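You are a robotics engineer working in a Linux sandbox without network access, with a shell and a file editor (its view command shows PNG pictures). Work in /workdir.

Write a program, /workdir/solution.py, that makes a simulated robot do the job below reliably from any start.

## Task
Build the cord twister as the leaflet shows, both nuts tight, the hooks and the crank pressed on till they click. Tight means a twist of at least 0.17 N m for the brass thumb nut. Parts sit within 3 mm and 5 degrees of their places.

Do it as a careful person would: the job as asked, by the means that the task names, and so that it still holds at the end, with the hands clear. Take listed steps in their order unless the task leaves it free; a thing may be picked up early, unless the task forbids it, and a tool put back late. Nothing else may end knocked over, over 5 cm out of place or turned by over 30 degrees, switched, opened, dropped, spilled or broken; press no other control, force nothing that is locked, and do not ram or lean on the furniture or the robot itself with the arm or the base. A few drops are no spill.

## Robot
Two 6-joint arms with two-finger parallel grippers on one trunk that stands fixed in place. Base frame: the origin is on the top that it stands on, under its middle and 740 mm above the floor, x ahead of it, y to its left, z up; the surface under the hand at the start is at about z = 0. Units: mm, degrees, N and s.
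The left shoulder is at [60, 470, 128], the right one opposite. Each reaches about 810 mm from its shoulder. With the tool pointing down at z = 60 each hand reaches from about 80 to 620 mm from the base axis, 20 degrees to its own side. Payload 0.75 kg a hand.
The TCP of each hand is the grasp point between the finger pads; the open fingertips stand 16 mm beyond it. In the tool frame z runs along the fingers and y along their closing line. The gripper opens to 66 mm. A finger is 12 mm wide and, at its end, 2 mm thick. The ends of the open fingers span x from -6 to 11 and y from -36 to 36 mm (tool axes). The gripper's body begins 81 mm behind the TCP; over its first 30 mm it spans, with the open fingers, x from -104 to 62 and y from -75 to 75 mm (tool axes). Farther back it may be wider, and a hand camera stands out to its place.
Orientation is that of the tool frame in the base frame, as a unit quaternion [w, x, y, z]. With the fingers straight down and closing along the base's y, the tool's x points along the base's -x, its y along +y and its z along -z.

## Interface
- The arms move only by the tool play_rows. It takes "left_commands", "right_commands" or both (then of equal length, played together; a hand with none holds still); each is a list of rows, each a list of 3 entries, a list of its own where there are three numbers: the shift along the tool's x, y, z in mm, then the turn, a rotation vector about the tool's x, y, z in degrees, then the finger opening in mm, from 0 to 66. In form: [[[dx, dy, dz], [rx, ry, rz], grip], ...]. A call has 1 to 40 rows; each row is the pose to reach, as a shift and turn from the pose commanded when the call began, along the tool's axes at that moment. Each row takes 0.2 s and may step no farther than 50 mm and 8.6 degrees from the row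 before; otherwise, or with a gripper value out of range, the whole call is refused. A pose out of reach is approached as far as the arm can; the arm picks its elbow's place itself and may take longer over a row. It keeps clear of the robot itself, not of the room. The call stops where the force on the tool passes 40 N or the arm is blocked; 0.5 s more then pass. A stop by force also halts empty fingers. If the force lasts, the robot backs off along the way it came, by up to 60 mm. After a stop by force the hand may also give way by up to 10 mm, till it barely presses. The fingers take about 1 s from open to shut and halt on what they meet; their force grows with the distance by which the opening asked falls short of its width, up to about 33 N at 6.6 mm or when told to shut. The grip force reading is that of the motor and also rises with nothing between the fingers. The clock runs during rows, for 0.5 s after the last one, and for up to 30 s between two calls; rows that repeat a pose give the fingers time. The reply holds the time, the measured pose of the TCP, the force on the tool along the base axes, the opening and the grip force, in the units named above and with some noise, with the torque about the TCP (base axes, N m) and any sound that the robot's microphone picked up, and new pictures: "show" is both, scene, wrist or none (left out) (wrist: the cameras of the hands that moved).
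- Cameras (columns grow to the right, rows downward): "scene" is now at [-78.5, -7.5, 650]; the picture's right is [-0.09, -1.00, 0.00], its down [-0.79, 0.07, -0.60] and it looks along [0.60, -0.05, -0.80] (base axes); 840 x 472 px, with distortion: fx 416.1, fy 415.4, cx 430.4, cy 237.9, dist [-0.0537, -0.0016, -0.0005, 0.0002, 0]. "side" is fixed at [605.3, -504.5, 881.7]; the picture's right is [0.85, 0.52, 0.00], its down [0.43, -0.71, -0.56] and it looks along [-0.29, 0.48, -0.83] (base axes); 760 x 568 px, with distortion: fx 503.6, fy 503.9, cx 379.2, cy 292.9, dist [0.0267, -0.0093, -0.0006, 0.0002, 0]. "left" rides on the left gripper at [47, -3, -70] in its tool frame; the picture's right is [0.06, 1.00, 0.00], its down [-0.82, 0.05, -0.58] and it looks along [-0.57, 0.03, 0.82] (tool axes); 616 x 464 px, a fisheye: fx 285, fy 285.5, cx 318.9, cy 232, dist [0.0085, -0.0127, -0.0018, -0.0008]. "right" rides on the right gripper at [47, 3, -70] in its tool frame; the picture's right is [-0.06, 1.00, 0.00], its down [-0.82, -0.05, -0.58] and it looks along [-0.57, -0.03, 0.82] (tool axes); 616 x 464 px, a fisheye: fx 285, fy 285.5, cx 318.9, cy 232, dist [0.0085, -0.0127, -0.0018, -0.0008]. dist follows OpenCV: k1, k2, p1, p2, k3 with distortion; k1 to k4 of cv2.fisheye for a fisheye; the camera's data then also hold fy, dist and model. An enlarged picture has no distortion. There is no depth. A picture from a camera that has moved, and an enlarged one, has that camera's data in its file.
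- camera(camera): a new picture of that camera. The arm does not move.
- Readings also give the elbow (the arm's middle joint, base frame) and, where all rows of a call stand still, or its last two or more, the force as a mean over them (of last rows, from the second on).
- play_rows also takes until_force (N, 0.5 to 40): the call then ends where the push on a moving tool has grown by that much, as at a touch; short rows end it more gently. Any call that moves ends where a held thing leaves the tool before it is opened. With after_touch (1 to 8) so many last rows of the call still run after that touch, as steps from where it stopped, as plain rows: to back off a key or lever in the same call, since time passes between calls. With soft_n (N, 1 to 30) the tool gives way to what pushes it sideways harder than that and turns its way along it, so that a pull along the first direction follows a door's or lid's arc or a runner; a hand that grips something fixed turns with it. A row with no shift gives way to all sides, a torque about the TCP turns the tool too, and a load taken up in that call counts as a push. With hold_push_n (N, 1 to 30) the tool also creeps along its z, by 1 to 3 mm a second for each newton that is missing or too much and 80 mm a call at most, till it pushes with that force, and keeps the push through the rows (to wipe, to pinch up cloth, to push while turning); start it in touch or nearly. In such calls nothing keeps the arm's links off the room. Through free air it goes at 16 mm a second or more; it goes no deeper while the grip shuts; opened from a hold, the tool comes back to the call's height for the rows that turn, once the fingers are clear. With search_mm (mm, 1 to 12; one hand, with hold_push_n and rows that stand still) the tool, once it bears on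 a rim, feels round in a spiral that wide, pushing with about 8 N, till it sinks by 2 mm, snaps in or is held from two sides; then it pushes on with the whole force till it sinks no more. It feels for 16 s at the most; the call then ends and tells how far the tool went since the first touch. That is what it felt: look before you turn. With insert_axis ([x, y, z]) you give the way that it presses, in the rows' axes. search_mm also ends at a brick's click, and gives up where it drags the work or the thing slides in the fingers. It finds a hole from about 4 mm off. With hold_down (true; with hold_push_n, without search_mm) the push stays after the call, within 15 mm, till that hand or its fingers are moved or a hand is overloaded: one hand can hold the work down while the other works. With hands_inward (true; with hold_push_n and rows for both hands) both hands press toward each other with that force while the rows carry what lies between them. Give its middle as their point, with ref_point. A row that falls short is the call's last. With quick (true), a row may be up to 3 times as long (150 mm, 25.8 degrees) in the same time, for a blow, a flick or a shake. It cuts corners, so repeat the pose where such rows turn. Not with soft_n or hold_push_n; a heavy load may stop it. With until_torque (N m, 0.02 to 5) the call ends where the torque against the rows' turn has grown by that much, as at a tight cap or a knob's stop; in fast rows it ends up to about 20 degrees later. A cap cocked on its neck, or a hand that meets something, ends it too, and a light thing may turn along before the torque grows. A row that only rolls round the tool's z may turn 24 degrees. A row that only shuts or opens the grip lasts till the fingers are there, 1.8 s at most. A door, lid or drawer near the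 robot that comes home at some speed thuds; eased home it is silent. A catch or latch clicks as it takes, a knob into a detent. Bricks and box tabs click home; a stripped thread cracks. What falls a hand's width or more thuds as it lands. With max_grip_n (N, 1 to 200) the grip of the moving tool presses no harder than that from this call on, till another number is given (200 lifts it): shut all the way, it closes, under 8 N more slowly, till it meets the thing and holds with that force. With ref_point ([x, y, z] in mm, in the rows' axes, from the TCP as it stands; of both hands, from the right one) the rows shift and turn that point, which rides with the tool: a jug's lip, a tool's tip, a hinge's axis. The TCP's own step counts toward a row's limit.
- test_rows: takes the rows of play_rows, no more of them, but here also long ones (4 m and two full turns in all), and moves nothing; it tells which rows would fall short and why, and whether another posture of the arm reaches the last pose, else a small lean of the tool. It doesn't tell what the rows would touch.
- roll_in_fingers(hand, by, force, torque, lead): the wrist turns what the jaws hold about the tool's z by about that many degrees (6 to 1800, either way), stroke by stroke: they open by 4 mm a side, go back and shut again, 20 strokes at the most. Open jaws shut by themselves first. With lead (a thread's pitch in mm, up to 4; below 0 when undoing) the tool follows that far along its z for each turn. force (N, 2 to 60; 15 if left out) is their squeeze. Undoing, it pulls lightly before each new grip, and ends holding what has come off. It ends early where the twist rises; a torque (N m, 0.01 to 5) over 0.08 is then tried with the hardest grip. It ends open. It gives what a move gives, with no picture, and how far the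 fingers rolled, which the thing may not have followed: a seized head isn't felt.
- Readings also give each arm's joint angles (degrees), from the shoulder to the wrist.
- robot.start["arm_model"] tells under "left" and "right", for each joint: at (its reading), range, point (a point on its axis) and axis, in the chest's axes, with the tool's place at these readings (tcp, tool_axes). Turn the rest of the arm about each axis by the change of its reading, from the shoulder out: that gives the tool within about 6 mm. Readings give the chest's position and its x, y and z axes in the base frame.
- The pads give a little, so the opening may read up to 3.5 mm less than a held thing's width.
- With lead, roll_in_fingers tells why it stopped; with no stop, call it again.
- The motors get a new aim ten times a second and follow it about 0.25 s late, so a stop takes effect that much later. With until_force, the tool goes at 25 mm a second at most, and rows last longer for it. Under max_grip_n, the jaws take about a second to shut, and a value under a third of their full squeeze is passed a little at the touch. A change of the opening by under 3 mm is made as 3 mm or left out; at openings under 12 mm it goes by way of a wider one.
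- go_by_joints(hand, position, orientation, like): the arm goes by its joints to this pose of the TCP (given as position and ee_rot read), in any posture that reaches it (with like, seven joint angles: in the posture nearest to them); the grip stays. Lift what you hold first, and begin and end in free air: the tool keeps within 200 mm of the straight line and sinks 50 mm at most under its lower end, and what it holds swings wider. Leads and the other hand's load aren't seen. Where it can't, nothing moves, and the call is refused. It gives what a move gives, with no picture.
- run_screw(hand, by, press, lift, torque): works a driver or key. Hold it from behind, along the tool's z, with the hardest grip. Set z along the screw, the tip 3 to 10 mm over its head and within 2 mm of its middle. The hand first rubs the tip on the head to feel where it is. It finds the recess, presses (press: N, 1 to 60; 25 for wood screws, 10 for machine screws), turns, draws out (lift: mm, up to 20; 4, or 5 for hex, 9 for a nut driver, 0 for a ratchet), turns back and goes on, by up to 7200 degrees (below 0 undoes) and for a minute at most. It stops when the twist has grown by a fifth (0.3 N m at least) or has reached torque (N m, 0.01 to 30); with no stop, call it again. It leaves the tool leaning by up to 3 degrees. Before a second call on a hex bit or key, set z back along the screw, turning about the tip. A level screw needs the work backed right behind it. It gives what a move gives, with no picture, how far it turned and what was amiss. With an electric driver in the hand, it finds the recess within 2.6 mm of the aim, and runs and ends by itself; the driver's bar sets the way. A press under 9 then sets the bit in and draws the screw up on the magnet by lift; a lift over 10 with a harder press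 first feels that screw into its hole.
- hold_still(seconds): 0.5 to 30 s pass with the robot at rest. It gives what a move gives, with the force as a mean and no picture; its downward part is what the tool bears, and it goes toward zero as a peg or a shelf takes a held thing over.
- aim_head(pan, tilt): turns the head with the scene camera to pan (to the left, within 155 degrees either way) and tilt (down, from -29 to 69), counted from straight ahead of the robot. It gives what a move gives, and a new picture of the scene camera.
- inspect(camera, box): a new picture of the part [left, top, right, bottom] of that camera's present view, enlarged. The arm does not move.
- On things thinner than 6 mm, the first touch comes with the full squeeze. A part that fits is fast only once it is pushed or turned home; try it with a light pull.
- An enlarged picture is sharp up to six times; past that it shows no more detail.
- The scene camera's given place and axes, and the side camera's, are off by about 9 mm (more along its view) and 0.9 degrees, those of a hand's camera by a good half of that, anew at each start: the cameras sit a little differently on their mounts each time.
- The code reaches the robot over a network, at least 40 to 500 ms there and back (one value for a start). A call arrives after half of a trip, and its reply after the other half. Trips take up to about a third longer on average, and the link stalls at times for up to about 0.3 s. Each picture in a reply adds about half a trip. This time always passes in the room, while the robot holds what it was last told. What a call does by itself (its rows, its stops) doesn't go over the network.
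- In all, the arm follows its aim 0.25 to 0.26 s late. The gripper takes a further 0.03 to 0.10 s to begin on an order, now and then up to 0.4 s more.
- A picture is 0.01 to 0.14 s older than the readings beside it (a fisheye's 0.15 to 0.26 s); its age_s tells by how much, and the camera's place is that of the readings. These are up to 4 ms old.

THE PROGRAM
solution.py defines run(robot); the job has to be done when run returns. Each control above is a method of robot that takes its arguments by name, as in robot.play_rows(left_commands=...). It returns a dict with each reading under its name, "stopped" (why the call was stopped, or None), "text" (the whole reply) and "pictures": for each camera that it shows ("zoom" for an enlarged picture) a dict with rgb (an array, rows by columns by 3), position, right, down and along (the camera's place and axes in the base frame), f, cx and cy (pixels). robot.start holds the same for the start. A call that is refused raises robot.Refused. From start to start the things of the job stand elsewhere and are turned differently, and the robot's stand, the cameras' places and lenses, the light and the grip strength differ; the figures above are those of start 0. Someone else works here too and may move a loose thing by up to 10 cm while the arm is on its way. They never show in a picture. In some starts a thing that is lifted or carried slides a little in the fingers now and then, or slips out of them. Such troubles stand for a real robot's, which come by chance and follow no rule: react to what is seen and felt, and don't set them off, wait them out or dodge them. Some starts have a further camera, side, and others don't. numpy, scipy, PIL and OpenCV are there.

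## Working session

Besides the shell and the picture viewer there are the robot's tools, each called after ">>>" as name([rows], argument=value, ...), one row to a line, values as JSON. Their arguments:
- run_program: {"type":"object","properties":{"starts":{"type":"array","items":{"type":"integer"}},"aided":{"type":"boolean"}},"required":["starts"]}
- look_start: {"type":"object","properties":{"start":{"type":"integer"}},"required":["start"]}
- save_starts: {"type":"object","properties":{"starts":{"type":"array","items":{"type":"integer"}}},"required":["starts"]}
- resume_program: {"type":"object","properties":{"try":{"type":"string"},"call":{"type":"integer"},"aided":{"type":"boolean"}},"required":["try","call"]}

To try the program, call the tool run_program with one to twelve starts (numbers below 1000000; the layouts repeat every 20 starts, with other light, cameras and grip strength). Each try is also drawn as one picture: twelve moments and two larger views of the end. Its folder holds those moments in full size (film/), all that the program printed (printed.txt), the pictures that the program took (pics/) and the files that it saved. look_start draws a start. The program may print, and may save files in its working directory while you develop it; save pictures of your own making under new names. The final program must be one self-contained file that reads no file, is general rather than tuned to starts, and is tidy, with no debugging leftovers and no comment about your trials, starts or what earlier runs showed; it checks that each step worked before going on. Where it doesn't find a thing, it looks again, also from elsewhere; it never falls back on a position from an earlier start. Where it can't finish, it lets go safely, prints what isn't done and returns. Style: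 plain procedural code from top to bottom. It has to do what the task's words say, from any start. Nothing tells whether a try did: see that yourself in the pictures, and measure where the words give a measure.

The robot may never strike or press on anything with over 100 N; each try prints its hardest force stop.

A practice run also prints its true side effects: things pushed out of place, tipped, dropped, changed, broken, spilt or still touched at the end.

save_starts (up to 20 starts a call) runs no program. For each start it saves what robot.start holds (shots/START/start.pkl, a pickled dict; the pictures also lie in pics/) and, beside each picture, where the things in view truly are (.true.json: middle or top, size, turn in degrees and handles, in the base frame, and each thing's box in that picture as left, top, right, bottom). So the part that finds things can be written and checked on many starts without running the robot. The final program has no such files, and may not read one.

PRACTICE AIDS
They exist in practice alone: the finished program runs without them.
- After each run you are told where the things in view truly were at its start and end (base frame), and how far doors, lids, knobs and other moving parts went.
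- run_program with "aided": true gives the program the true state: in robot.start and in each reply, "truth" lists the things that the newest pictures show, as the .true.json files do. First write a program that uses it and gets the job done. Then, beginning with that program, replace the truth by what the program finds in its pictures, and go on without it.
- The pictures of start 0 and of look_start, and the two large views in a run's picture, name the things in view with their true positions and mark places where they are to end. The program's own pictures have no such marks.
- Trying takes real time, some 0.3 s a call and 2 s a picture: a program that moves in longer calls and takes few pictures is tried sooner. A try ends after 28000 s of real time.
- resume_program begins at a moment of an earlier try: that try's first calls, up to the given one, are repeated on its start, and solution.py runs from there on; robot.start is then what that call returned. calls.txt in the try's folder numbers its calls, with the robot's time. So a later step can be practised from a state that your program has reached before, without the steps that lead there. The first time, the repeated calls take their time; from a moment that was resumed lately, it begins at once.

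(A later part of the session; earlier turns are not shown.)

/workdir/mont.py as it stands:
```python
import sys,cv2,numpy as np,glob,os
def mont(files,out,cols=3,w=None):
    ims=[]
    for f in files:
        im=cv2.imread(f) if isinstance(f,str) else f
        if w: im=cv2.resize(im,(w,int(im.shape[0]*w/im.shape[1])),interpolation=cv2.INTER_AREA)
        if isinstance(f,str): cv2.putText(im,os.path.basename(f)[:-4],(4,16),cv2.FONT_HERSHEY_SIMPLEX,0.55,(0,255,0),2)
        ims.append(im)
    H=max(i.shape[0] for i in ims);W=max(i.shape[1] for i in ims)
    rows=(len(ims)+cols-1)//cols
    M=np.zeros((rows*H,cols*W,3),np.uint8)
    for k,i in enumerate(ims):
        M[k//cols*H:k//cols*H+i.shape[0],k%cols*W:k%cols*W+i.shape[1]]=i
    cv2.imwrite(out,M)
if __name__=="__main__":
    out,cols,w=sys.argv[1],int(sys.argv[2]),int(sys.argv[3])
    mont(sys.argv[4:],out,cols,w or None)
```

```bash
cd /workdir && cat src/20* src/25* src/27*
```

```text
# ---------------------------------------------------------------- arms

JOINTS = [0, 1, 3, 4, 5, 6]
JOINT_LOW = np.array([-170, -95, 22, -170, 12, -168.0])
JOINT_HIGH = np.array([170, 67, 165, 170, 120, 168.0])
SHOULDER, ROLL = np.eye(6)[[1, 5]]
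DITHER = np.array([0.75, 1.5, -1.2, 0.9, 1.2, 0.9])


def make_arm(robot, side):
    """An arm's chain at zero joint angles, its calibration and what it was last told."""
    model = robot.start["arm_model"][side]
    chest = np.array(robot.start["chest position"])
    arm = SimpleNamespace(robot=robot, side=side, sign=1 if side == "left" else -1, opening=66.0,
                          points=np.array(model["point"])[JOINTS] + chest,
                          axes=unit(np.array(model["axis"])[JOINTS]),
                          home=pose(model["tcp"] + chest, orthonormal(model["tool_axes"])),
                          offsets=np.zeros(6), tips=pose((3.5, 0, 14.5)), white=np.ones(3), load=None)
    frames = joint_frames(arm, -np.array(model["at"])[JOINTS])
    arm.points = np.array([apply(T, p) for T, p in zip(frames, arm.points)])
    arm.axes = np.array([T[:3, :3] @ a for T, a in zip(frames, arm.axes)])
    arm.home = frames[-1] @ arm.home
    take_reading(arm, robot.start)
    arm.aim = arm.q.copy()
    arm.mount = arm.given_mount = inv(forward(arm, arm.q)) @ given_camera_pose(robot.start["pictures"][side])
    return arm


def joint_frames(arm, q):
    frames, T = [], np.eye(4)
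    for point, axis, angle in zip(arm.points, arm.axes, q):
        R = rot(axis * angle)
        T = T @ pose(point - R @ point, R)
        frames.append(T)
    return frames


def forward(arm, q):
    return joint_frames(arm, q)[-1] @ arm.home


def inverse(arm, T):
    """Joint angles for a tool pose, elbow up and wrist unflipped; stretched if it is too far."""
    shoulder, elbow, wrist = arm.points[[1, 2, 4]]
    goal = apply(T @ inv(arm.home), wrist) - shoulder
    a, b = norm(elbow - shoulder), norm(wrist - elbow)
    q = np.zeros(6)
    q[0] = angle_about(arm.axes[0], np.cross(arm.axes[1], EZ), goal)
    bend = np.degrees(np.arccos(np.clip((goal @ goal - a * a - b * b) / (2 * a * b), -1, 1)))
    q[2] = bend - angle_about(arm.axes[2], elbow - shoulder, wrist - elbow)
    frames = joint_frames(arm, q)
    q[1] = angle_about(frames[0][:3, :3] @ arm.axes[1], apply(frames[2], wrist) - shoulder, goal)
    basis = orthonormal([arm.axes[3], arm.axes[4], np.cross(arm.axes[3], arm.axes[4])])
    rest = joint_frames(arm, q)[2][:3, :3].T @ T[:3, :3] @ arm.home[:3, :3].T
    q[3:] = Rotation.from_matrix(basis.T @ rest @ basis).as_euler("XYX", degrees=True)
    q[5] *= np.sign(arm.axes[3] @ arm.axes[5])
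    return q


def take_reading(arm, reply):
    """Joint angles that best agree with both the joint readings and the tool's read pose."""
    w, x, y, z = reply[arm.side + "_ee_rot"]
    read = pose(reply[arm.side + "_position"], Rotation.from_quat([x, y, z, w]).as_matrix())
    q = np.array(reply[arm.side + "_joint angles"])[JOINTS]
    back = inv(forward(arm, q))
    jacobian = np.array([untwist(back @ forward(arm, q + 0.01 * step)) / 0.01 for step in np.eye(6)]).T
    weight = np.repeat([1 / 0.08, 1 / 0.05], 3)
    arm.q = q + np.linalg.lstsq(np.vstack([jacobian * weight[:, None], np.eye(6) / 0.035]),
                                np.r_[untwist(back @ read) * weight, np.zeros(6)], rcond=None)[0]
    arm.width = reply[arm.side + "_grip_width"]
    arm.force = np.array(reply[arm.side + "_ft_force"])
    arm.reply = reply


def hand_pose(arm, q=None):
    """True pose of the hand: the tool's axes, with the origin midway between the fingertips."""
    return forward(arm, (arm.q if q is None else q) + arm.offsets) @ arm.tips


def joints_for(arm, H):
    return inverse(arm, H @ inv(arm.tips)) - arm.offsets


def joint_margin(arm, H):
    """Degrees that the joints have to spare at this hand pose; below zero it is out of reach."""
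    q = joints_for(arm, H)
    return min((q - JOINT_LOW).min(), (JOINT_HIGH - q).min())


def play(arm, aims, **options):
    """Send the arm through these joint aims, a row each. False if it was stopped on the way."""
    while len(aims):
        back = inv(forward(arm, arm.aim))
        count = min(40, len(aims))
        while count > 1 and np.abs(np.array(aims[:count]) - arm.aim).sum(1).max() > 170:
            count -= 1
        steps = [untwist(back @ forward(arm, q)) for q in aims[:count]]
        rows = [[s[:3].tolist(), s[3:].tolist(), float(arm.opening)] for s in steps]
        take_reading(arm, arm.robot.play_rows(**{arm.side + "_commands": rows}, **options))
        arm.aim, aims = np.array(aims[count - 1]), aims[count:]
        stopped = arm.reply["stopped"] or "out of reach" in arm.reply["text"]
        if stopped or "hold_push_n" in options or "soft_n" in options or np.abs(arm.aim - arm.q).max() > 4:
            arm.aim = arm.q.copy()
            return not stopped
    return True


def eased(count):
    """Fractions of a way that start and end gently."""
    ramp = np.minimum(np.minimum(np.arange(count) + 1, np.arange(count)[::-1] + 1), 3)
    return np.cumsum(ramp) / ramp.sum()


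def reach_for(arm, q, point):
    """These joint angles with the first three changed so that the fingertips are at a point."""
    q = np.array(q)
    for _ in range(3):
        frames = joint_frames(arm, q + arm.offsets)
        tips = (frames[-1] @ arm.home @ arm.tips)[:3, 3]
        slopes = np.radians([np.cross(T[:3, :3] @ axis, tips - apply(T, on_axis))
                             for T, axis, on_axis in zip(frames[:3], arm.axes, arm.points)]).T
        bend = max(np.linalg.solve(slopes, point - tips)[2], min(0, JOINT_LOW[2] - q[2]))
        q[:3] += np.r_[np.linalg.lstsq(slopes[:, :2], point - tips - bend * slopes[:, 2], rcond=None)[0], bend]
    return q


def line(arm, q0, q1, step=40.0):
    """Joint aims from q0 to q1: the fingertips keep to a straight line and the wrist turns evenly."""
    p0, p1 = hand_pose(arm, q0)[:3, 3], hand_pose(arm, q1)[:3, 3]
    count = int(max(norm(p1 - p0) / step, np.abs(q1 - q0).max() / 6)) + 1
    while True:
        aims = [reach_for(arm, q0 + s * (q1 - q0), p0 + s * (p1 - p0)) for s in eased(count + 2 * (count > 1))]
        tools = [forward(arm, q) for q in [q0] + aims]
        steps = np.array([untwist(inv(A) @ B) for A, B in zip(tools, tools[1:])])
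        if norm(steps[:, :3], axis=1).max() < 45 and norm(steps[:, 3:], axis=1).max() < 7.5 or count > 150:
            return aims
        count += 1 + count // 8


def at_height(arm, q, height):
    """These joint angles with the shoulder alone turned so that the hand is at a height."""
    q = np.array(q)
    for _ in range(3):
        here = hand_pose(arm, q)[2, 3]
        q += SHOULDER * (height - here) / (hand_pose(arm, q + SHOULDER)[2, 3] - here)
    return q


def raised(arm, q, height):
    """Joint angles for the hand lifted to a height: straight up where the arm can, else by its shoulder."""
    H = hand_pose(arm, q)
    if H[2, 3] >= height:
        return q
    H = shifted(H, EZ * (height - H[2, 3]))
    straight = joint_margin(arm, H) > 0 and np.abs(joints_for(arm, H) - q)[3:].max() < 40
    return joints_for(arm, H) if straight else at_height(arm, q, height)


# ---------------------------------------------------------------- moves

def set_opening(arm, opening, rows=3, **options):
    arm.opening = min(opening, 66.0)
    play(arm, [arm.aim] * rows, **options)


def close_fingers(arm, force=200):
    set_opening(arm, 0.0, 2, max_grip_n=force)


def lift(arm, by):
    return play(arm, line(arm, arm.aim, raised(arm, arm.aim, hand_pose(arm)[2, 3] + by), 12))


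def roll(arm, angle, step, **options):
    """Turn the last joint alone. False if that was stopped."""
    turns = np.linspace(0, angle, min(40, int(abs(angle) / step) + 1) + 1)[1:]
    rows = [[[0, 0, 0], [0, 0, float(turn)], float(arm.opening)] for turn in turns]
    take_reading(arm, arm.robot.play_rows(**{arm.side + "_commands": rows}, **options))
    arm.aim = arm.q.copy() if arm.reply["stopped"] else arm.aim + ROLL * angle
    return not arm.reply["stopped"]


def wobble(arm, centre, size, rows):
    """Friction leaves each joint somewhere near its aim; a dying wobble shakes it loose."""
    swings = [centre + size * (1 - i / rows) * (-1) ** i for i in range(rows)]
    return play(arm, line(arm, arm.aim, centre, 12) + swings + [centre])


def line_up(arm, H, gap, tolerance=0.7, points=((0, 0, 0),)):
    """Hover a gap above H, so that lowering the shoulder alone brings the hand's points onto it."""
    hover = at_height(arm, joints_for(arm, H), H[2, 3] + gap)

    def misses(q):
        landing = hand_pose(arm, at_height(arm, q, H[2, 3]))
        sideways = (apply(landing, points) - apply(H, points))[:, :2]
        return np.r_[sideways.ravel(), 0.4 * rotvec(landing[:3, :3] @ H[:3, :3].T)]

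    trim = None
    for _ in range(14):
        if trim is None:
            if not wobble(arm, hover, DITHER, 20):
                return False
            arm.aim = arm.aim + 0.7 * (arm.q - arm.aim)
        elif not wobble(arm, arm.aim + np.r_[0, 0, 0, 0.75 * trim], np.array([0, 0, 0, 0.7, 0.9, 0.7]), 8):
            return False
        miss = misses(arm.q)
        if norm(miss[:-3].reshape(-1, 2), axis=1).max() < tolerance and norm(miss[-3:]) < 0.6:
            break
        slopes = np.array([misses(arm.q + step) - miss for step in np.eye(6)[3:]]).T
        trim = np.linalg.lstsq(slopes, -miss, rcond=None)[0]
        if norm(miss + slopes @ trim) > 0.5 or norm(trim) > 3 or hand_pose(arm)[2, 3] < H[2, 3] + gap - 6:
            trim = None
    return True


def lower(arm, height, slack=2.0):
    """Lower the hand to a height by the shoulder alone, then stop pushing. False if something is in the way."""
    stuck = 0.5
    for _ in range(3):
        before = hand_pose(arm)[2, 3]
        if before < height + slack:
            break
        goal = arm.aim + at_height(arm, arm.q, height) - arm.q + stuck * SHOULDER
        if not play(arm, list(np.linspace(arm.aim, goal, int((before - height) / 3) + 2)[1:])):
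            break
        stuck = 0.0
        if hand_pose(arm)[2, 3] > before - 0.5 and arm.aim[1] - arm.q[1] > 1.5:
            break
    play(arm, [arm.aim + SHOULDER * (arm.q - arm.aim - 0.2)])
    return hand_pose(arm)[2, 3] < height + slack + 1.5


def press(arm, force, rows=10, **options):
    """Creep straight down till the hand pushes with a force."""
    axis = -forward(arm, arm.q + arm.offsets)[2, :3]
    return play(arm, [arm.aim] * rows, hold_push_n=force, insert_axis=axis.tolist(), **options)


# ---------------------------------------------------------------- room for the hand

TRUNK = (18, 0, 55, 900)
LOOSE_HEIGHT = 24.0


def obstacles(job):
    """Upright cylinders (x, y, radius, top) round the trunk and what has been built so far."""
    columns = [TRUNK]
    if job.bed is not None:
        for listed, T in [(BED_COLUMNS, np.eye(4))] + [(kind.columns, T) for kind, T in job.built]:
            columns += [(*apply(job.bed @ T, [x, y, 0])[:2], radius, T[2, 3] + top) for x, y, radius, top in listed]
    return np.array(columns, float)


def clearance(job, H, opening, columns, load=()):
    """The hand's distance from the columns, from the leaflet that leans behind the work and from loose things."""
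    finger = FINGER_POINTS + [0, opening / 2, 0]
    x, y, z = apply(H, np.vstack([HAND_BODY, finger, finger * [1, -1, 1], *load])).T
    beside = np.hypot(x[:, None] - columns[:, 0], y[:, None] - columns[:, 1]) - columns[:, 2]
    leaflet = np.max([0.9 * (job.depth + 0.45 * z - x), np.abs(y) - 340, z - 280], 0)
    return min(np.maximum(beside, z[:, None] - columns[:, 3]).min(), leaflet.min(), z[:len(HAND_BODY)].min() - LOOSE_HEIGHT)


def pose_cost(job, arm, H, opening, columns):
    """How awkward a hand pose is; infinite where it is out of reach or touches something."""
    q = joints_for(arm, H)
    margin = min((q - JOINT_LOW).min(), (JOINT_HIGH - q).min())
    room = clearance(job, H, opening, columns) if margin > 0 else -1
    if room < 0:
        return np.inf
    return 0.4 * max(0, 12 - margin) + 2 * max(0, 5 - room) + (abs(q[3]) + abs(q[5])) / 70


def travel(job, arm, H):
    """Up, across and down to a hand pose; where the direct way is tight, by a higher one nearer the trunk."""
    columns, goal = obstacles(job), joints_for(arm, H)
    load = [] if arm.load is None else [apply(arm.load.held, p) for p in hull(arm.load.kind)]
    hang = max([0] + [-(p @ H[2, :3]).min() for p in load])
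    height = max(STUD_TOP, columns[1:, 3].max(initial=0)) + hang + 22
    routes = []
    for extra, depth in ((0, np.inf), (45, np.inf), (45, 390), (100, 300)):
        ends = [raised(arm, q, height + extra) for q in (arm.aim, goal)]
        drawn = [reach_for(arm, q, np.minimum(hand_pose(arm, q)[:3, 3], [depth, np.inf, np.inf])) for q in ends]
        stops = [arm.aim, ends[0], *drawn, ends[1], goal]
        legs = [line(arm, a, b) if np.abs(a - b).max() > 0.01 else [] for a, b in zip(stops, stops[1:])]
        room = min([50] + [clearance(job, hand_pose(arm, q), arm.width, columns, load) for q in sum(legs[1:4], [])])
        routes.append((room, sum(legs, [])))
        if room > 12:
            break
    return play(arm, max(routes, key=lambda route: route[0])[1])


def park(job, arm):
    travel(job, arm, pose((230, arm.sign * 470, 200), downward(180)))


def hull(kind):
    return [cylinder(radius, 0, top, x, y) for x, y, radius, top in kind.columns]


def camera_at(arm, target, distance, yaw, pitch, lean):
    """The hand pose that shows a target in the clear part of the picture, above the fingers."""
    R = downward(yaw, pitch) @ rot(EX * lean)
    eye = (inv(arm.tips) @ arm.mount)[:3, 3]
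    return pose(target - R @ (eye + distance * rot(-10 * EY) @ EZ), R)


def look_at(job, arm, target, distance, yaw=None, pitch=0.0, lean=0.0):
    """Take a picture of a target, from as near the wanted side as the arm gets; None if it cannot."""
    if yaw is None:
        yaw = heading(arm.points[1] - target)
    columns, options = obstacles(job), []
    for turn in (0, -30, 30, -60, 60, -90, 90):
        for more in (0, 10, -10, 20, 30, 40):
            for farther in (0, 40):
                H = camera_at(arm, np.array(target, float), distance + farther, yaw + turn, pitch + more, lean)
                cost = pose_cost(job, arm, shifted(H, -12 * EZ), arm.width + 20, columns)
                options.append((cost + abs(turn) / 20 + abs(more) / 5 + farther / 8, H))
    cost, H = min(options, key=lambda option: option[0])
    return look(arm) if np.isfinite(cost) and (travel(job, arm, H) or travel(job, arm, H)) else None
```

```bash
cd /workdir && cat src/30* src/35* src/37*
```

```text
# ---------------------------------------------------------------- pictures

def given_camera_pose(picture):
    return pose(picture["position"], orthonormal([picture[k] for k in ("right", "down", "along")]))


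def pixels(lens, points):
    """Pixels of points given in the camera's frame."""
    x, y, z = np.moveaxis(points @ lens.get("turn", np.eye(3)), -1, 0)
    if lens.get("model") == "fisheye":
        radius = np.hypot(x, y) + 1e-9
        angle = np.arctan2(radius, z)
        scale = angle * np.polyval(np.r_[lens["dist"][::-1], 1], np.minimum(angle ** 2, 2.2)) / radius
    else:
        scale = 1 / np.maximum(z, 1e-3)
    return np.stack([lens["cx"] + lens["f"] * x * scale, lens["cy"] + lens.get("fy", lens["f"]) * y * scale], -1)


def rays(lens, uv):
    """Unit rays of pixels, in the camera's frame."""
    xy = (np.asarray(uv, float) - [lens["cx"], lens["cy"]]) / [lens["f"], lens.get("fy", lens["f"])]
    radius = norm(xy, axis=-1, keepdims=True) + 1e-9
    angle = np.arctan(radius)
    if lens.get("model") == "fisheye":
        for _ in range(6):
            angle = radius / np.polyval(np.r_[lens["dist"][::-1], 1], np.minimum(angle ** 2, 2.2))
    return np.concatenate([xy * np.sin(angle) / radius, np.cos(angle)], -1) @ lens.get("turn", np.eye(3)).T


def sample(image, uv):
    uv = np.asarray(uv, np.float32)
    grid = uv if uv.ndim == 3 else uv[:, None]
    values = cv2.remap(image, grid[..., 0], grid[..., 1], cv2.INTER_LINEAR, borderMode=cv2.BORDER_REPLICATE)
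    return values if uv.ndim == 3 else values[:, 0]



def make_view(arm, picture):
    rgb = cv2.GaussianBlur(picture["rgb"].astype(np.float32), (0, 0), 0.6) / 255
    return SimpleNamespace(arm=arm, lens=picture, rgb=rgb, q=arm.q.copy(), width=arm.width, channels={}, mask=None)


def look(arm):
    """A picture from the hand's camera, once the arm has come to rest."""
    take_reading(arm, arm.robot.hold_still(seconds=0.5))
    return make_view(arm, arm.robot.camera(camera=arm.side)["pictures"][arm.side])


def enlarged(view, picture):
    """An enlarged picture as a view of its own, at half size, in the frame of the view that it is from."""
    turn = given_camera_pose(view.lens)[:3, :3].T @ given_camera_pose(picture)[:3, :3]
    lens = dict(f=picture["f"] / 2, cx=picture["cx"] / 2 - 0.25, cy=picture["cy"] / 2 - 0.25, turn=turn)
    rgb = cv2.resize(picture["rgb"].astype(np.float32) / 255, None, fx=0.5, fy=0.5, interpolation=cv2.INTER_AREA)
    grid = np.stack(np.meshgrid(np.arange(rgb.shape[1]), np.arange(rgb.shape[0])), -1)
    mask = sample(free_mask(view), pixels(view.lens, rays(lens, grid)))
    mask = cv2.erode(mask, np.ones((5, 5)), borderValue=0)
    return SimpleNamespace(arm=view.arm, lens=lens, rgb=rgb, q=view.q, channels={}, mask=mask)


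def zoom(view, point, size):
    """A closer view of what lies within size / 2 of a point; the arm must not have moved since the view."""
    local = apply(inv(camera_pose(view)), point)
    half = np.clip(size / 2 / norm(local) * view.lens["f"], 55, 200)
    height, width = view.rgb.shape[:2]
    u, v = np.clip(pixels(view.lens, local), half, [width - 1 - half, height - 1 - half])
    reply = view.arm.robot.inspect(camera=view.arm.side, box=[int(u - half), int(v - half), int(u + half), int(v + half)])
    return enlarged(view, reply["pictures"]["zoom"])


def camera_pose(view):
    return forward(view.arm, view.q + view.arm.offsets) @ view.arm.mount


def ramp(value, none, full):
    return np.clip((value - none) / (full - none), 0, 1)


def channel(view, name):
    """How much each pixel looks like a material; an edge of it is a step of about one."""
    if name not in view.channels:
        r, g, b = np.moveaxis(view.rgb / view.arm.white, -1, 0)
        warm, yellow = np.log((r + 0.03) / (g + 0.03)), np.log((g + 0.03) / (b + 0.03))
        formula = {
            "any": lambda: view.rgb / 0.35,
            "dark": lambda: -np.minimum(view.rgb.max(2), 0.65) / 0.4,
            "light": lambda: view.rgb[..., 1] / 0.2,
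            "bed": lambda: (b - 2 * r) / 0.55,
            "steel": lambda: (view.rgb[..., 0] - 0.6 * view.rgb[..., 2]) / 0.2,
            "orange": lambda: (r - 0.8 * g - 0.9 * b) / 0.4,
            "red": lambda: (r - 1.6 * g) / 0.5,
            "blue paint": lambda: ramp((b - r) / (r + g + b + 0.15), 0.01, 0.11),
            "orange paint": lambda: ramp(warm, 0.3, 0.48) * ramp(yellow, 0.1, 0.3),
            "red paint": lambda: ramp(warm, 0.6, 0.9) * ramp(yellow, 0.4, 0.2),
            "white paint": lambda: ramp(np.abs(warm + yellow), 0.35, 0.2) * ramp(g, 0.4, 0.6),
            "black paint": lambda: ramp(np.abs(warm + yellow + 0.05), 0.3, 0.2) * ramp(r / np.percentile(r, 85), 0.66, 0.45),
            "brass": lambda: ramp(yellow - 1.2 * warm, 0.25, 0.5) * ramp(warm, -0.3, -0.15)}
        view.channels[name] = formula[name]().astype(np.float32)
    return view.channels[name]


def free_mask(view):
    """Pixels that show the room: neither the fingers nor the rim of the lens."""
    if view.mask is None:
        mask = np.zeros(view.rgb.shape[:2], np.uint8)
        cv2.circle(mask, (round(view.lens["cx"]), round(view.lens["cy"])), 300, 1, -1)
        for side in (1, -1):
            corners = apply(view.arm.fingers.pose, (FINGER + [0, view.width / 2, 0]) * [1, side, 1])
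            border = np.vstack([np.linspace(a, b, 8) for a, b in zip(corners, np.roll(corners, -1, 0))])
            cv2.fillPoly(mask, [pixels(view.lens, border).round().astype(np.int32)], 0)
        view.mask = cv2.erode(mask, np.ones((5, 5)), borderValue=0)
    return view.mask


def outline(pieces, covers, blockers, eye, spacing):
    """Points on the outline of a union of convex pieces as seen from eye, and its direction there.
    Covers hide what lies behind them, blockers also what is seen just beside them."""
    facing = turn_onto(unit(unit(np.vstack(pieces) - eye).mean(0)), EZ)

    def flat(points):
        local = (points - eye) @ facing.T
        return local[:, :2] / np.maximum(local[:, 2:], 1.0)

    hulls = [p[cv2.convexHull(flat(p).astype(np.float32), returnPoints=False)[:, 0]] for p in pieces + covers + blockers]
    margins = [0.001] * len(pieces) + [0.003] * len(covers) + [0.008] * len(blockers)
    points, tangents, owners = [], [], []
    for index, hull in enumerate(hulls[:len(pieces)]):
        edges = np.roll(hull, -1, 0) - hull
        ends = np.cumsum(norm(edges, axis=1))
        along = np.arange(spacing / 2, ends[-1], spacing)
        edge = np.searchsorted(ends, along)
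        points.append(hull[edge] + edges[edge] - unit(edges[edge]) * (ends[edge] - along)[:, None])
        tangents.append(unit(edges[edge]))
        owners.append(np.full(len(edge), index))
    points, tangents, owners = np.vstack(points), np.vstack(tangents), np.concatenate(owners)
    seen, where = np.ones(len(points), bool), flat(points)
    for index, hull in enumerate(hulls):
        corners = flat(hull)
        outward = unit((np.roll(corners, -1, 0) - corners)[:, ::-1] * [1, -1])
        distance = (where @ outward.T - (corners * outward).sum(1)).max(1)
        seen &= (owners == index) | (distance > margins[index])
    return points[seen], tangents[seen]


def find_edges(image, uv, normals, reach):
    """How far along each normal the picture steps down most, and by how much."""
    steps = np.arange(-reach - 2, reach + 2.1, 0.5)
    line = uv[:, None] + normals[:, None] * steps[:, None]
    across = normals[:, None, ::-1] * [1, -1]
    profile = sum(sample(image, line + k * across) for k in (-0.8, 0, 0.8)) / 3
    drop, steps = profile[:, :-4] - profile[:, 4:], steps[2:-2]
    drop = norm(drop, axis=2) if drop.ndim == 3 else drop
    best = np.clip((drop * np.exp(-0.35 * (steps / reach) ** 2)).argmax(1), 1, len(steps) - 2)
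    before, peak, after = (drop[np.arange(len(uv)), best + k] for k in (-1, 0, 1))
    return steps[best] + 0.5 * np.clip(0.5 * (before - after) / np.minimum(before - 2 * peak + after, -1e-6), -1, 1), peak


def project_edges(view, T, points, tangents):
    """Pixels and outward normals of outline points, for a pose T in the camera's frame."""
    uv = pixels(view.lens, apply(T, points))
    along = unit(pixels(view.lens, apply(T, points + 0.05 * tangents)) - uv)
    return uv, along[:, ::-1] * [1, -1]


def fit_edges(view, edges_of, guess, spread, reaches, mask=None):
    """Refine a pose in the camera's frame till the edges that edges_of(pose) gives lie on the picture's."""
    T, prior = guess, inv(spread) if np.ndim(spread) == 2 else np.diag(1 / np.square(spread))
    magnification = view.lens["f"] / 285
    for reach in np.array(reaches) * magnification:
        found = []
        for points, tangents, name in edges_of(T):
            uv, normals = project_edges(view, T, points, tangents)
            free = np.ones(len(uv), bool) if mask is None or not len(uv) else sample(mask, uv) > 0
            if free.any():
                points, uv, normals = points[free], uv[free], normals[free]
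                shift, strength = find_edges(channel(view, name), uv, normals, reach)
                found.append((points, uv + normals * shift[:, None], normals, strength, np.full(len(uv), name)))
        if not found:
            return SimpleNamespace(pose=guess, information=np.zeros((6, 6)), support=0.0, count=0, score=0.0, layers={})
        points, targets, normals, strength, names = (np.concatenate(column) for column in zip(*found))
        for _ in range(4):
            errors = [((pixels(view.lens, apply(T @ twist(step), points)) - targets) * normals).sum(1)
                      for step in np.vstack([np.zeros(6), np.eye(6) * 0.01])]
            error, jacobian = errors[0], (np.array(errors[1:]) - errors[0]).T / 0.01
            scale = max(reach / 4, 0.5)
            weight = np.clip(strength / 0.2 - 0.4, 0, 1) / (1 + (error / scale) ** 2) / (2 * scale) ** 2
            information = jacobian.T @ (jacobian * weight[:, None])
            T = T @ twist(-np.linalg.solve(information + prior,
                                           jacobian.T @ (error * weight) + prior @ untwist(inv(guess) @ T)))
        support = (np.abs(error) < max(1.0, 0.7 * magnification)) & (strength > 0.12)
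    return SimpleNamespace(pose=T, information=information, support=support.mean(), count=int(support.sum()),
                           score=(support * ramp(strength, 0, 0.35) - 0.3).sum(),
                           layers={name: support[names == name].mean() for name in set(names)})


def spread_about(T, frame, spread):
    """Covariance of a pose T that may be off by `spread` along and about the axes of another frame."""
    link = inv(T) @ frame
    slopes = np.array([untwist(link @ twist(0.01 * step) @ inv(link)) / 0.01 for step in np.eye(6)]).T
    return slopes @ np.diag(np.square(spread)) @ slopes.T


def track(view, shape, guess, spread, reaches, blockers=()):
    """Fit a shape's pose in the base frame to a view. Blockers are pieces in the base frame."""
    camera = camera_pose(view)

    def edges_of(T):
        eye = inv(T)[:3, 3]
        covers, hiding, edges = [], [apply(inv(camera @ T), p) for p in blockers], []
        for pieces, name in shape[::-1]:
            if np.ptp(pieces[0][:, 2]) == 0 and unit(eye - pieces[0][0])[2] < 0.25:
                continue
            if name:
                edges.append((*outline(pieces, covers, hiding, eye, norm(eye) * 3 / view.lens["f"]), name))
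            (covers if name else hiding).extend(pieces)
        return edges

    fit = fit_edges(view, edges_of, inv(camera) @ guess, spread, reaches, free_mask(view))
    fit.in_camera, fit.pose = fit.pose, camera @ fit.pose
    return fit


# ---------------------------------------------------------------- the table seen from above

def level_grid(low, high, height, cell):
    """Points of a level rectangle; rows run along x."""
    xs, ys = np.meshgrid(np.arange(low[0], high[0], cell), np.arange(low[1], high[1], cell), indexing="ij")
    return np.stack([xs, ys, np.full(xs.shape, height)], -1)


def from_above(view, name, grid):
    """A channel at the points of a grid, and how sharply the view shows each of them (0: not at all)."""
    camera = camera_pose(view)
    local = apply(inv(camera), grid)
    uv = pixels(view.lens, local)
    sharpness = (sample(free_mask(view), uv) > 0) * (camera[2, 3] / norm(local, axis=-1)) ** 3 * 300 / camera[2, 3]
    return sample(channel(view, name), uv), sharpness


def correlate(image, kernel):
    return cv2.filter2D(image.astype(np.float32), -1, kernel.astype(np.float32), borderType=cv2.BORDER_CONSTANT)


def annulus(inner, outer, cell):
    """A kernel that takes the mean over a ring, and the angles of its cells."""
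    x, y = np.meshgrid(*[np.arange(-(outer // cell) - 1, outer // cell + 2) * cell] * 2, indexing="ij")
    inside = ramp(np.hypot(x, y), outer + cell / 2, outer - cell / 2) * ramp(np.hypot(x, y), inner - cell / 2, inner + cell / 2)
    return inside / inside.sum(), np.arctan2(y, x)


def likeness(view, kind, grid):
    """How much each point of a grid looks like the middle of a part: a spot of its colour, or a ring of teeth."""
    cell = grid[1, 0, 0] - grid[0, 0, 0]
    paint, sharpness = from_above(view, kind.paint, grid)
    spot = correlate(paint * (sharpness > 0), annulus(-1, kind.spot, cell)[0])
    if kind is not WHITE_GEAR:
        return spot - 1.5 * correlate(paint, annulus(kind.spot + 8, kind.spot + 14, cell)[0])
    colours = from_above(view, "any", grid)[0]
    band, angles = annulus(12.8, 17, cell)
    waves = sum(correlate(colours, band * wave(12 * angles)) ** 2 for wave in (np.cos, np.sin)).sum(2)
    variance = (correlate(colours ** 2, band) - correlate(colours, band) ** 2).sum(2)
    whole = correlate(sharpness > 0, band) > 0.97
    return whole * ramp(spot, 0.3, 0.7) * np.sqrt(5 * waves / (np.abs(variance) + 0.01))


def match_flat(view, shape, grid):
    """The level pose at which a flat shape's edges best lie on the view's, and the share of them that do."""
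    cell = grid[1, 0, 0] - grid[0, 0, 0]
    colours, sharpness = from_above(view, "any", grid)
    dx, dy = np.gradient(cv2.GaussianBlur(colours, (0, 0), 1.0), axis=(0, 1))
    direction = ((dx + 1j * dy) ** 2).sum(2) / ((dx ** 2 + dy ** 2).sum(2) + 0.003)
    direction *= cv2.erode(sharpness, np.ones((5, 5))) > 0
    edges = [outline(pieces, [], [], EZ * 5000, 1.0) for pieces, name in shape if name]
    points, tangents = ((np.vstack(column)[:, :2] @ [1, 1j]) for column in zip(*edges))
    half = int(np.abs(points).max() / cell) + 2
    best = (-np.inf, None)
    for yaw in range(0, 360, 3):
        turn, kernel = np.exp(1j * np.radians(yaw)), np.zeros((2 * half + 1, 2 * half + 1), complex)
        cells = np.round(points * turn / cell) + half * (1 + 1j)
        np.add.at(kernel, (cells.real.astype(int), cells.imag.astype(int)), -(tangents * turn) ** 2 / len(points))
        score = correlate(direction.real, kernel.real) + correlate(direction.imag, kernel.imag)
        where = np.unravel_index(score.argmax(), score.shape)
        best = max(best, (score[where], flat_pose(*grid[where][:2], 0, yaw)), key=lambda option: option[0])
    return best[1], best[0]


def match_area(evidence, grid, pieces, yaws):
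    """The level pose at which pieces best cover the evidence (+1 for, -1 against), and the share covered."""
    cell = grid[1, 0, 0] - grid[0, 0, 0]
    half = int(max(norm(p[:, :2], axis=1).max() for p in pieces) / cell) + 4
    best = (-np.inf, None)
    for yaw in yaws:
        inside = np.zeros((2 * half + 1, 2 * half + 1), np.uint8)
        for piece in pieces:
            corners = (piece @ rot(EZ * yaw).T)[:, 1::-1] / cell + half
            cv2.fillConvexPoly(inside, cv2.convexHull(corners.round().astype(np.int32)), 1)
        kernel = 2.0 * inside - cv2.dilate(inside, np.ones((7, 7)))
        score = correlate(evidence, kernel) / np.abs(kernel).sum()
        where = np.unravel_index(score.argmax(), score.shape)
        if score[where] > best[0]:
            best = (score[where], flat_pose(*grid[where][:2], 0, yaw))
    return best[1], best[0]
```

```bash
cd /workdir && cat src/40* src/45* dev/log.py dev/t11.py; cat tmp/data.py dbg.py
```

```text
# ---------------------------------------------------------------- calibration

FINGER_NOISE = (0.3, 0.3, 0.6, 0.3, 0.3, 0.3)
CALIBRATION_VIEWS = [(0, 0, 0, 190), (-80, 10, -15, 200), (80, 10, 15, 200), (0, 40, 0, 220), (-140, -20, 0, 220), (140, -20, 0, 220)]


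def measure_white(arm, view):
    """The camera's colour cast, from the bright and nearly grey table."""
    colours = view.rgb[::4, ::4].reshape(-1, 3)
    grey = colours[(colours.min(1) > 0.45) & (colours.max(1) < 0.96) & (colours.min(1) > 0.75 * colours.max(1))]
    arm.white = np.median(grey / grey.mean(1, keepdims=True), 0) if len(grey) > 200 else np.ones(3)


def sight_fingers(arm, views):
    """Where the fingertips are in the camera's frame. They are what stays dark in every view."""
    view = SimpleNamespace(arm=arm, lens=views[0].lens, channels={}, rgb=np.max([v.rgb for v in views], 0))
    points, tangents = [], []
    for side in (1, -1):
        for (a, b), way in zip((FINGER_EDGES + [0, views[0].width / 2, 0]) * [1, side, 1], (-1, -1, 1)):
            points.append(np.linspace(a, b, 14)[2:-2])
            tangents.append(np.tile(unit(b - a) * side * way, (10, 1)))
    points, tangents, nominal = np.vstack(points), np.vstack(tangents), inv(arm.given_mount) @ arm.tips
    shifts = np.stack(np.meshgrid(np.arange(-15, 16, 1.5), np.arange(-15, 16, 1.5), np.arange(-21, 22, 3)), -1)
    shifts = shifts.reshape(-1, 1, 3)
    normals = project_edges(view, nominal, points, tangents)[1]
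    uv, dark = pixels(view.lens, apply(nominal, points + shifts)), channel(view, "dark")
    score = (sample(dark, uv - 3 * normals) - sample(dark, uv + 3 * normals)).sum(1)
    return fit_edges(view, lambda T: [(points, tangents, "dark")], nominal @ pose(shifts[score.argmax(), 0]),
                     (4, 4, 4, 0.5, 0.5, 0.5), (6, 4, 3, 2, 2))


def whitener(information, noise):
    """Scales a pose error to unit variance, given a fit's information and the model's own noise."""
    return np.linalg.cholesky(inv(inv(information + 1e-6 * np.eye(6)) + np.diag(np.square(noise)))).T


def level(T):
    return flat_pose(T[0, 3], T[1, 3], 0, heading(T[:, 0]))


def solve_calibration(job):
    """Joint offsets, camera mounts and bed poses that explain all sightings; gives each sighting's misfit."""
    weights = [whitener(s.fit.information, (0.3, 0.3, 0.3, 0.12, 0.12, 0.12)) for s in job.sightings]
    finger_weights = [whitener(arm.fingers.information, FINGER_NOISE) for arm in job.arms]
    spread = np.r_[([3.0] * 6 + [6.0] * 3 + [0.5] * 3) * 2, [100, 100, 30] * len(job.beds)]
    beds = list(job.beds)

    def errors(x):
        for arm, values in zip(job.arms, x[:24].reshape(2, 12)):
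            arm.offsets, arm.mount = values[:6], arm.given_mount @ twist(values[6:])
        job.beds = [bed @ flat_pose(dx, dy, 0, turn) for bed, (dx, dy, turn) in zip(beds, x[24:].reshape(-1, 3))]
        seen = [w @ untwist(inv(camera_pose(s) @ s.fit.in_camera) @ job.beds[s.place])
                for w, s in zip(weights, job.sightings)]
        tips = [w @ untwist(inv(arm.mount @ arm.fingers.pose) @ arm.tips) for w, arm in zip(finger_weights, job.arms)]
        return np.r_[np.ravel(seen) / (1 + np.ravel(seen) ** 2 / 16) ** 0.25, np.ravel(tips), x / spread]

    start = np.concatenate([np.r_[arm.offsets, untwist(inv(arm.given_mount) @ arm.mount)] for arm in job.arms])
    result = least_squares(errors, np.r_[start, np.zeros(3 * len(beds))], ftol=1e-4)
    misfit = errors(result.x)[:6 * len(weights)]
    job.bed = job.beds[-1]
    return norm(misfit.reshape(-1, 6), axis=1)


def add_sighting(job, view, fit, moved=False):
    """Take a sighting of the bed into the calibration. One that does not fit means the bed has moved."""
    sighting = SimpleNamespace(arm=view.arm, q=view.q, fit=fit, place=len(job.beds) - 1)
    job.sightings.append(sighting)
    if moved or not job.beds or solve_calibration(job)[-1] > 11:
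        job.beds.append(level(camera_pose(view) @ fit.in_camera))
        sighting.place += 1
        solve_calibration(job)


def find_bed(view):
    """Search a view for the bed; of its two ends, the pattern of washers tells which is which."""
    grid = level_grid((20, -330), (620, 330), 15, 4)
    blue, sharpness = from_above(view, "blue paint", grid)
    guess, share = match_area((2 * blue - 1) * (sharpness > 0), grid, [SLAB], range(0, 180, 5))
    if share < 0.2:
        return None
    rough = track(view, BED[:1], guess, (20, 20, 20, 4, 4, 8), (20, 14, 9, 5, 3))
    fits = [track(view, BED, rough.pose @ flat_pose(0, 0, 0, yaw), (3, 3, 8, 3, 3, 2), (4, 3, 2, 2)) for yaw in (0, 180)]
    other, fit = sorted(fits, key=lambda f: f.layers.get("steel", 0))
    return fit if fit.support > 0.6 and fit.count > 150 and fit.layers.get("steel", 0) > other.layers.get("steel", 0) + 0.25 else None


def calibrate(job):
    """Find the fingers in each hand's camera, then the arms' and cameras' errors from views of the bed."""
    views = []
    for arm in job.arms:
        for x, y, z, yaw in ((270, 60, 260, 180), (300, 120, 230, 125), (240, 110, 230, 235)):
            travel(job, arm, pose((x, y * arm.sign, z), downward(yaw)))
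            views.append(look(arm))
        park(job, arm)
        measure_white(arm, views[-3])
        arm.fingers = sight_fingers(arm, views[-3:])
        arm.mount = arm.tips @ inv(arm.fingers.pose)
    for view in views:
        sight_bed(job, view)
    for arm in job.arms:
        for target in ((330, 0), (200, 100 * arm.sign), (450, 100 * arm.sign)):
            if job.bed is None:
                sight_bed(job, look_at(job, arm, (*target, 15), 330))
        for turn, pitch, lean, distance in CALIBRATION_VIEWS * (job.bed is not None):
            target = job.bed[:3, 3] + EZ * WASHER_TOP
            sight_bed(job, look_at(job, arm, target, distance, heading(arm.points[1] - target) + turn, pitch, lean))
        park(job, arm)
    return all(sum(s.arm is arm for s in job.sightings) >= 4 for arm in job.arms)


def sight_bed(job, view):
    fit = view and find_bed(view)
    if fit:
        add_sighting(job, view, fit)
        job.depth = max(job.depth, apply(job.bed, SLAB)[:, 0].max() + 15)


# ---------------------------------------------------------------- finding parts

def extent(kind, T):
    return apply(T, np.vstack([piece for pieces, _ in kind.shape for piece in pieces]))


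def best_fit(view, kind, starts, spread, blockers=()):
    """The best fit of a part from several guesses, and from nudges of the best; spread is in its own axes."""
    def fit(T, reaches):
        return track(view, kind.shape, T, spread_about(T, T @ pose(kind.middle), spread), reaches, blockers)

    nudges = [pose(kind.middle) @ twist(way * step) @ pose(-np.array(kind.middle))
              for step in np.diag([4, 4, 4, 12, 12, min(kind.period / 3, 25)]) for way in (1, -1)]
    best = max((fit(T, (7, 5, 3, 2, 1.5, 1)) for T in starts), key=lambda f: f.score)
    for _ in range(3):
        rival = max((fit(best.pose @ nudge, (4, 3, 2, 1.5, 1, 1)) for nudge in nudges), key=lambda f: f.score)
        if rival.score < best.score + 1:
            break
        best = rival
    return best


def fit_resting(view, kind, point):
    return best_fit(view, kind, [pose(point, R) @ pose(-np.array(kind.middle)) for R in kind.rests], (3, 3, 3, 12, 12, 12))

# ---- development harness
import pickle as _pickle, sys as _sys, traceback as _tb
np.set_printoptions(precision=1, suppress=True, linewidth=200)
class Logger:
    def __init__(s, robot):
        s._r = robot; s.start = robot.start; s.Refused = robot.Refused; s.log = [("start", {}, robot.start)]; s.n = 0; s.truth = robot.start.get("truth")
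    def __getattr__(s, name):
        f = getattr(s._r, name)
        def call(**k):
            r = f(**k); s.n += 1; s.log.append((name, k, r))
            if r.get("truth"): s.truth = r["truth"]
            return r
        return call
    def save(s):
        _pickle.dump(s.log, open("log.pkl", "wb"))
def run(robot):
    robot = Logger(robot)
    try: main(robot)
    except Exception: print(_tb.format_exc()[-1500:])
    robot.save()
def thing(robot,name,k=0): return [t for t in robot.start["truth"] if name in t["name"]][k]
def txt(arm): return arm.reply["text"].split("time_s")[0].strip()[:400]
def save_state(job,name):
    r=job.arms[0].robot
    for a in job.arms: a.robot=None
    _pickle.dump(job,open(name,"wb"))
    for a in job.arms: a.robot=r
    print("STATE",name,"at call",r.n)
def load_state(robot,path):
    job=_pickle.load(open(path,"rb"))
    for a in job.arms: a.robot=robot
    return job
def zoom_at(arm,view,p,size=40):
    c=apply(inv(camera_pose(view)),p); uv=pixels(view.lens,c); h=max(52,size/2/norm(c)*285)
    b=[int(max(uv[0]-h,0)),int(max(uv[1]-h,0)),int(min(uv[0]+h,615)),int(min(uv[1]+h,463))]
    return arm.robot.inspect(camera=arm.side,box=b)["pictures"]["zoom"]
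def P(arm,label,H=None):
    h=hand_pose(arm); print(label,"z%.1f"%h[2,3],"" if H is None else "d%s"%(h[:3,3]-H[:3,3]),"F",arm.force,"w",arm.width,txt(arm))
def near(robot,name,p):
    t=min((t for t in robot.truth if name in t["name"]),key=lambda t:norm(np.array(t["centre"][:2])-p[:2])); return t["centre"],t["yaw"],t["tilt"]
def lying(p,yaw,roll,c): return pose(p,rot(EZ*yaw)@rot(EY*90)@rot(EZ*roll))@pose(-np.array(c))
def snd(arm):
    t=arm.reply["text"]; return [l for l in t.split("\n") if not l.startswith(("left_","right_","chest","head","time_s"))]
def main(robot):
    import time; t0=time.time()
    job=SimpleNamespace(arms=[make_arm(robot,s) for s in ("left","right")],sightings=[],beds=[],bed=None,built=[],depth=470.0)
    for arm in job.arms: park(job,arm)
    ok=calibrate(job)
    print(ok,len(job.sightings),len(job.beds),solve_calibration(job).max().round(1),untwist(job.bed)[[0,1,5]],"t%.0f"%(time.time()-t0))
    save_state(job,"s1.pkl"); out=[]; T={}
    def keep(v,tag,**k):
        if v is None: print("none",tag); return
        for t in robot.truth: T[(t["name"],tuple(t["centre"]))]=t
        out.append(dict(tag=tag,side=v.arm.side,pic=v.lens,q=v.q,width=v.width,truth=robot.truth,**k))
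    for arm in job.arms:
        T.clear()
        for x,y in ((270,300),(450,300),(100,220),(330,30)):
            keep(look_at(job,arm,(x,y*arm.sign,12),330,180),"survey")
        for (name,c),t in list(T.items()):
            if not any(n in name for n in (("gear",) if arm.sign>0 else ("nut","hook","crank","plate"))) or arm.sign<0 and "gear" in name: continue
            p=np.array([c[0]+3,c[1],14.]); job.depth=max(job.depth,p[0]+15)
            v=look_at(job,arm,p,220 if "plate" in name else 150,None,5)
            keep(v,"close",name=name,centre=c,zoom=None if v is None or "plate" in name else zoom_at(arm,v,p,90 if "black" in name else 70))
        park(job,arm)
    _pickle.dump(out,open("data.pkl","wb")); robot.log=[]; print("t%.0f"%(time.time()-t0))
from dbg import *
import pickle,json,glob,os
def rundir(k): return f'runs/020_start1' if k==1 else f'runs/021_start{k}' if k<=10 else f'runs/022_start{k}'
def load(k):
    job=pickle.load(open(rundir(k)+'/s1.pkl','rb')); A={a.side:a for a in job.arms}; out=[]
    for d in pickle.load(open(rundir(k)+'/data.pkl','rb')):
        a=A[d['side']]; a.q=d['q']; a.width=d['width']; v=make_view(a,d['pic']); v.tag=d['tag']; v.truth=d['truth']; v.name=d.get('name'); v.centre=d.get('centre')
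        v.zoom=enlarged(v,d['zoom']) if d.get('zoom') else None; out.append(v)
    return job,out
def calviews(k):
    job=pickle.load(open(rundir(k)+'/s1.pkl','rb')); A={a.side:a for a in job.arms}; out=[]
    for f in sorted(glob.glob(rundir(k)+'/pics/*.png')):
        n=os.path.basename(f)[:-4]
        if n[4:] not in A or n[:3]=='000': continue
        a=A[n[4:]]; p=json.load(open(f[:-4]+'.json')); p['rgb']=cv2.imread(f)[...,::-1]
        a.q=inverse(a,given_camera_pose(p)@inv(a.given_mount)); a.width=66
        v=make_view(a,p); v.name=n; out.append(v)
    return job,out[:18]
from lib import *
from mont import mont
np.set_printoptions(precision=2,suppress=True,linewidth=200)
def draw(view,shape,T,scale=1,col=(0,255,0),im=None):
    if im is None: im=cv2.resize((np.clip(view.rgb,0,1)[...,::-1]*255).astype(np.uint8),None,fx=scale,fy=scale,interpolation=cv2.INTER_CUBIC)
    C=inv(camera_pose(view))@T; eye=inv(C)[:3,3]; hid=[]; m=free_mask(view)
    for ps,n in shape[::-1]:
        if np.ptp(ps[0][:,2])==0 and unit(eye-ps[0][0])[2]<.25: continue
        P=outline(ps,hid,[],eye,norm(eye)*3/view.lens["f"])[0] if n else []; hid=hid+ps
        if not len(P): continue
        uv=pixels(view.lens,apply(C,P)); ok=sample(m,uv)>0
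        for p in uv[ok]: cv2.circle(im,tuple(((p+.5)*scale-.5).round().astype(int)),0 if scale<1.5 else 1,col,-1)
    return im
def tilt(T): return round(angle_between(T[:3,2],EZ),1)
```

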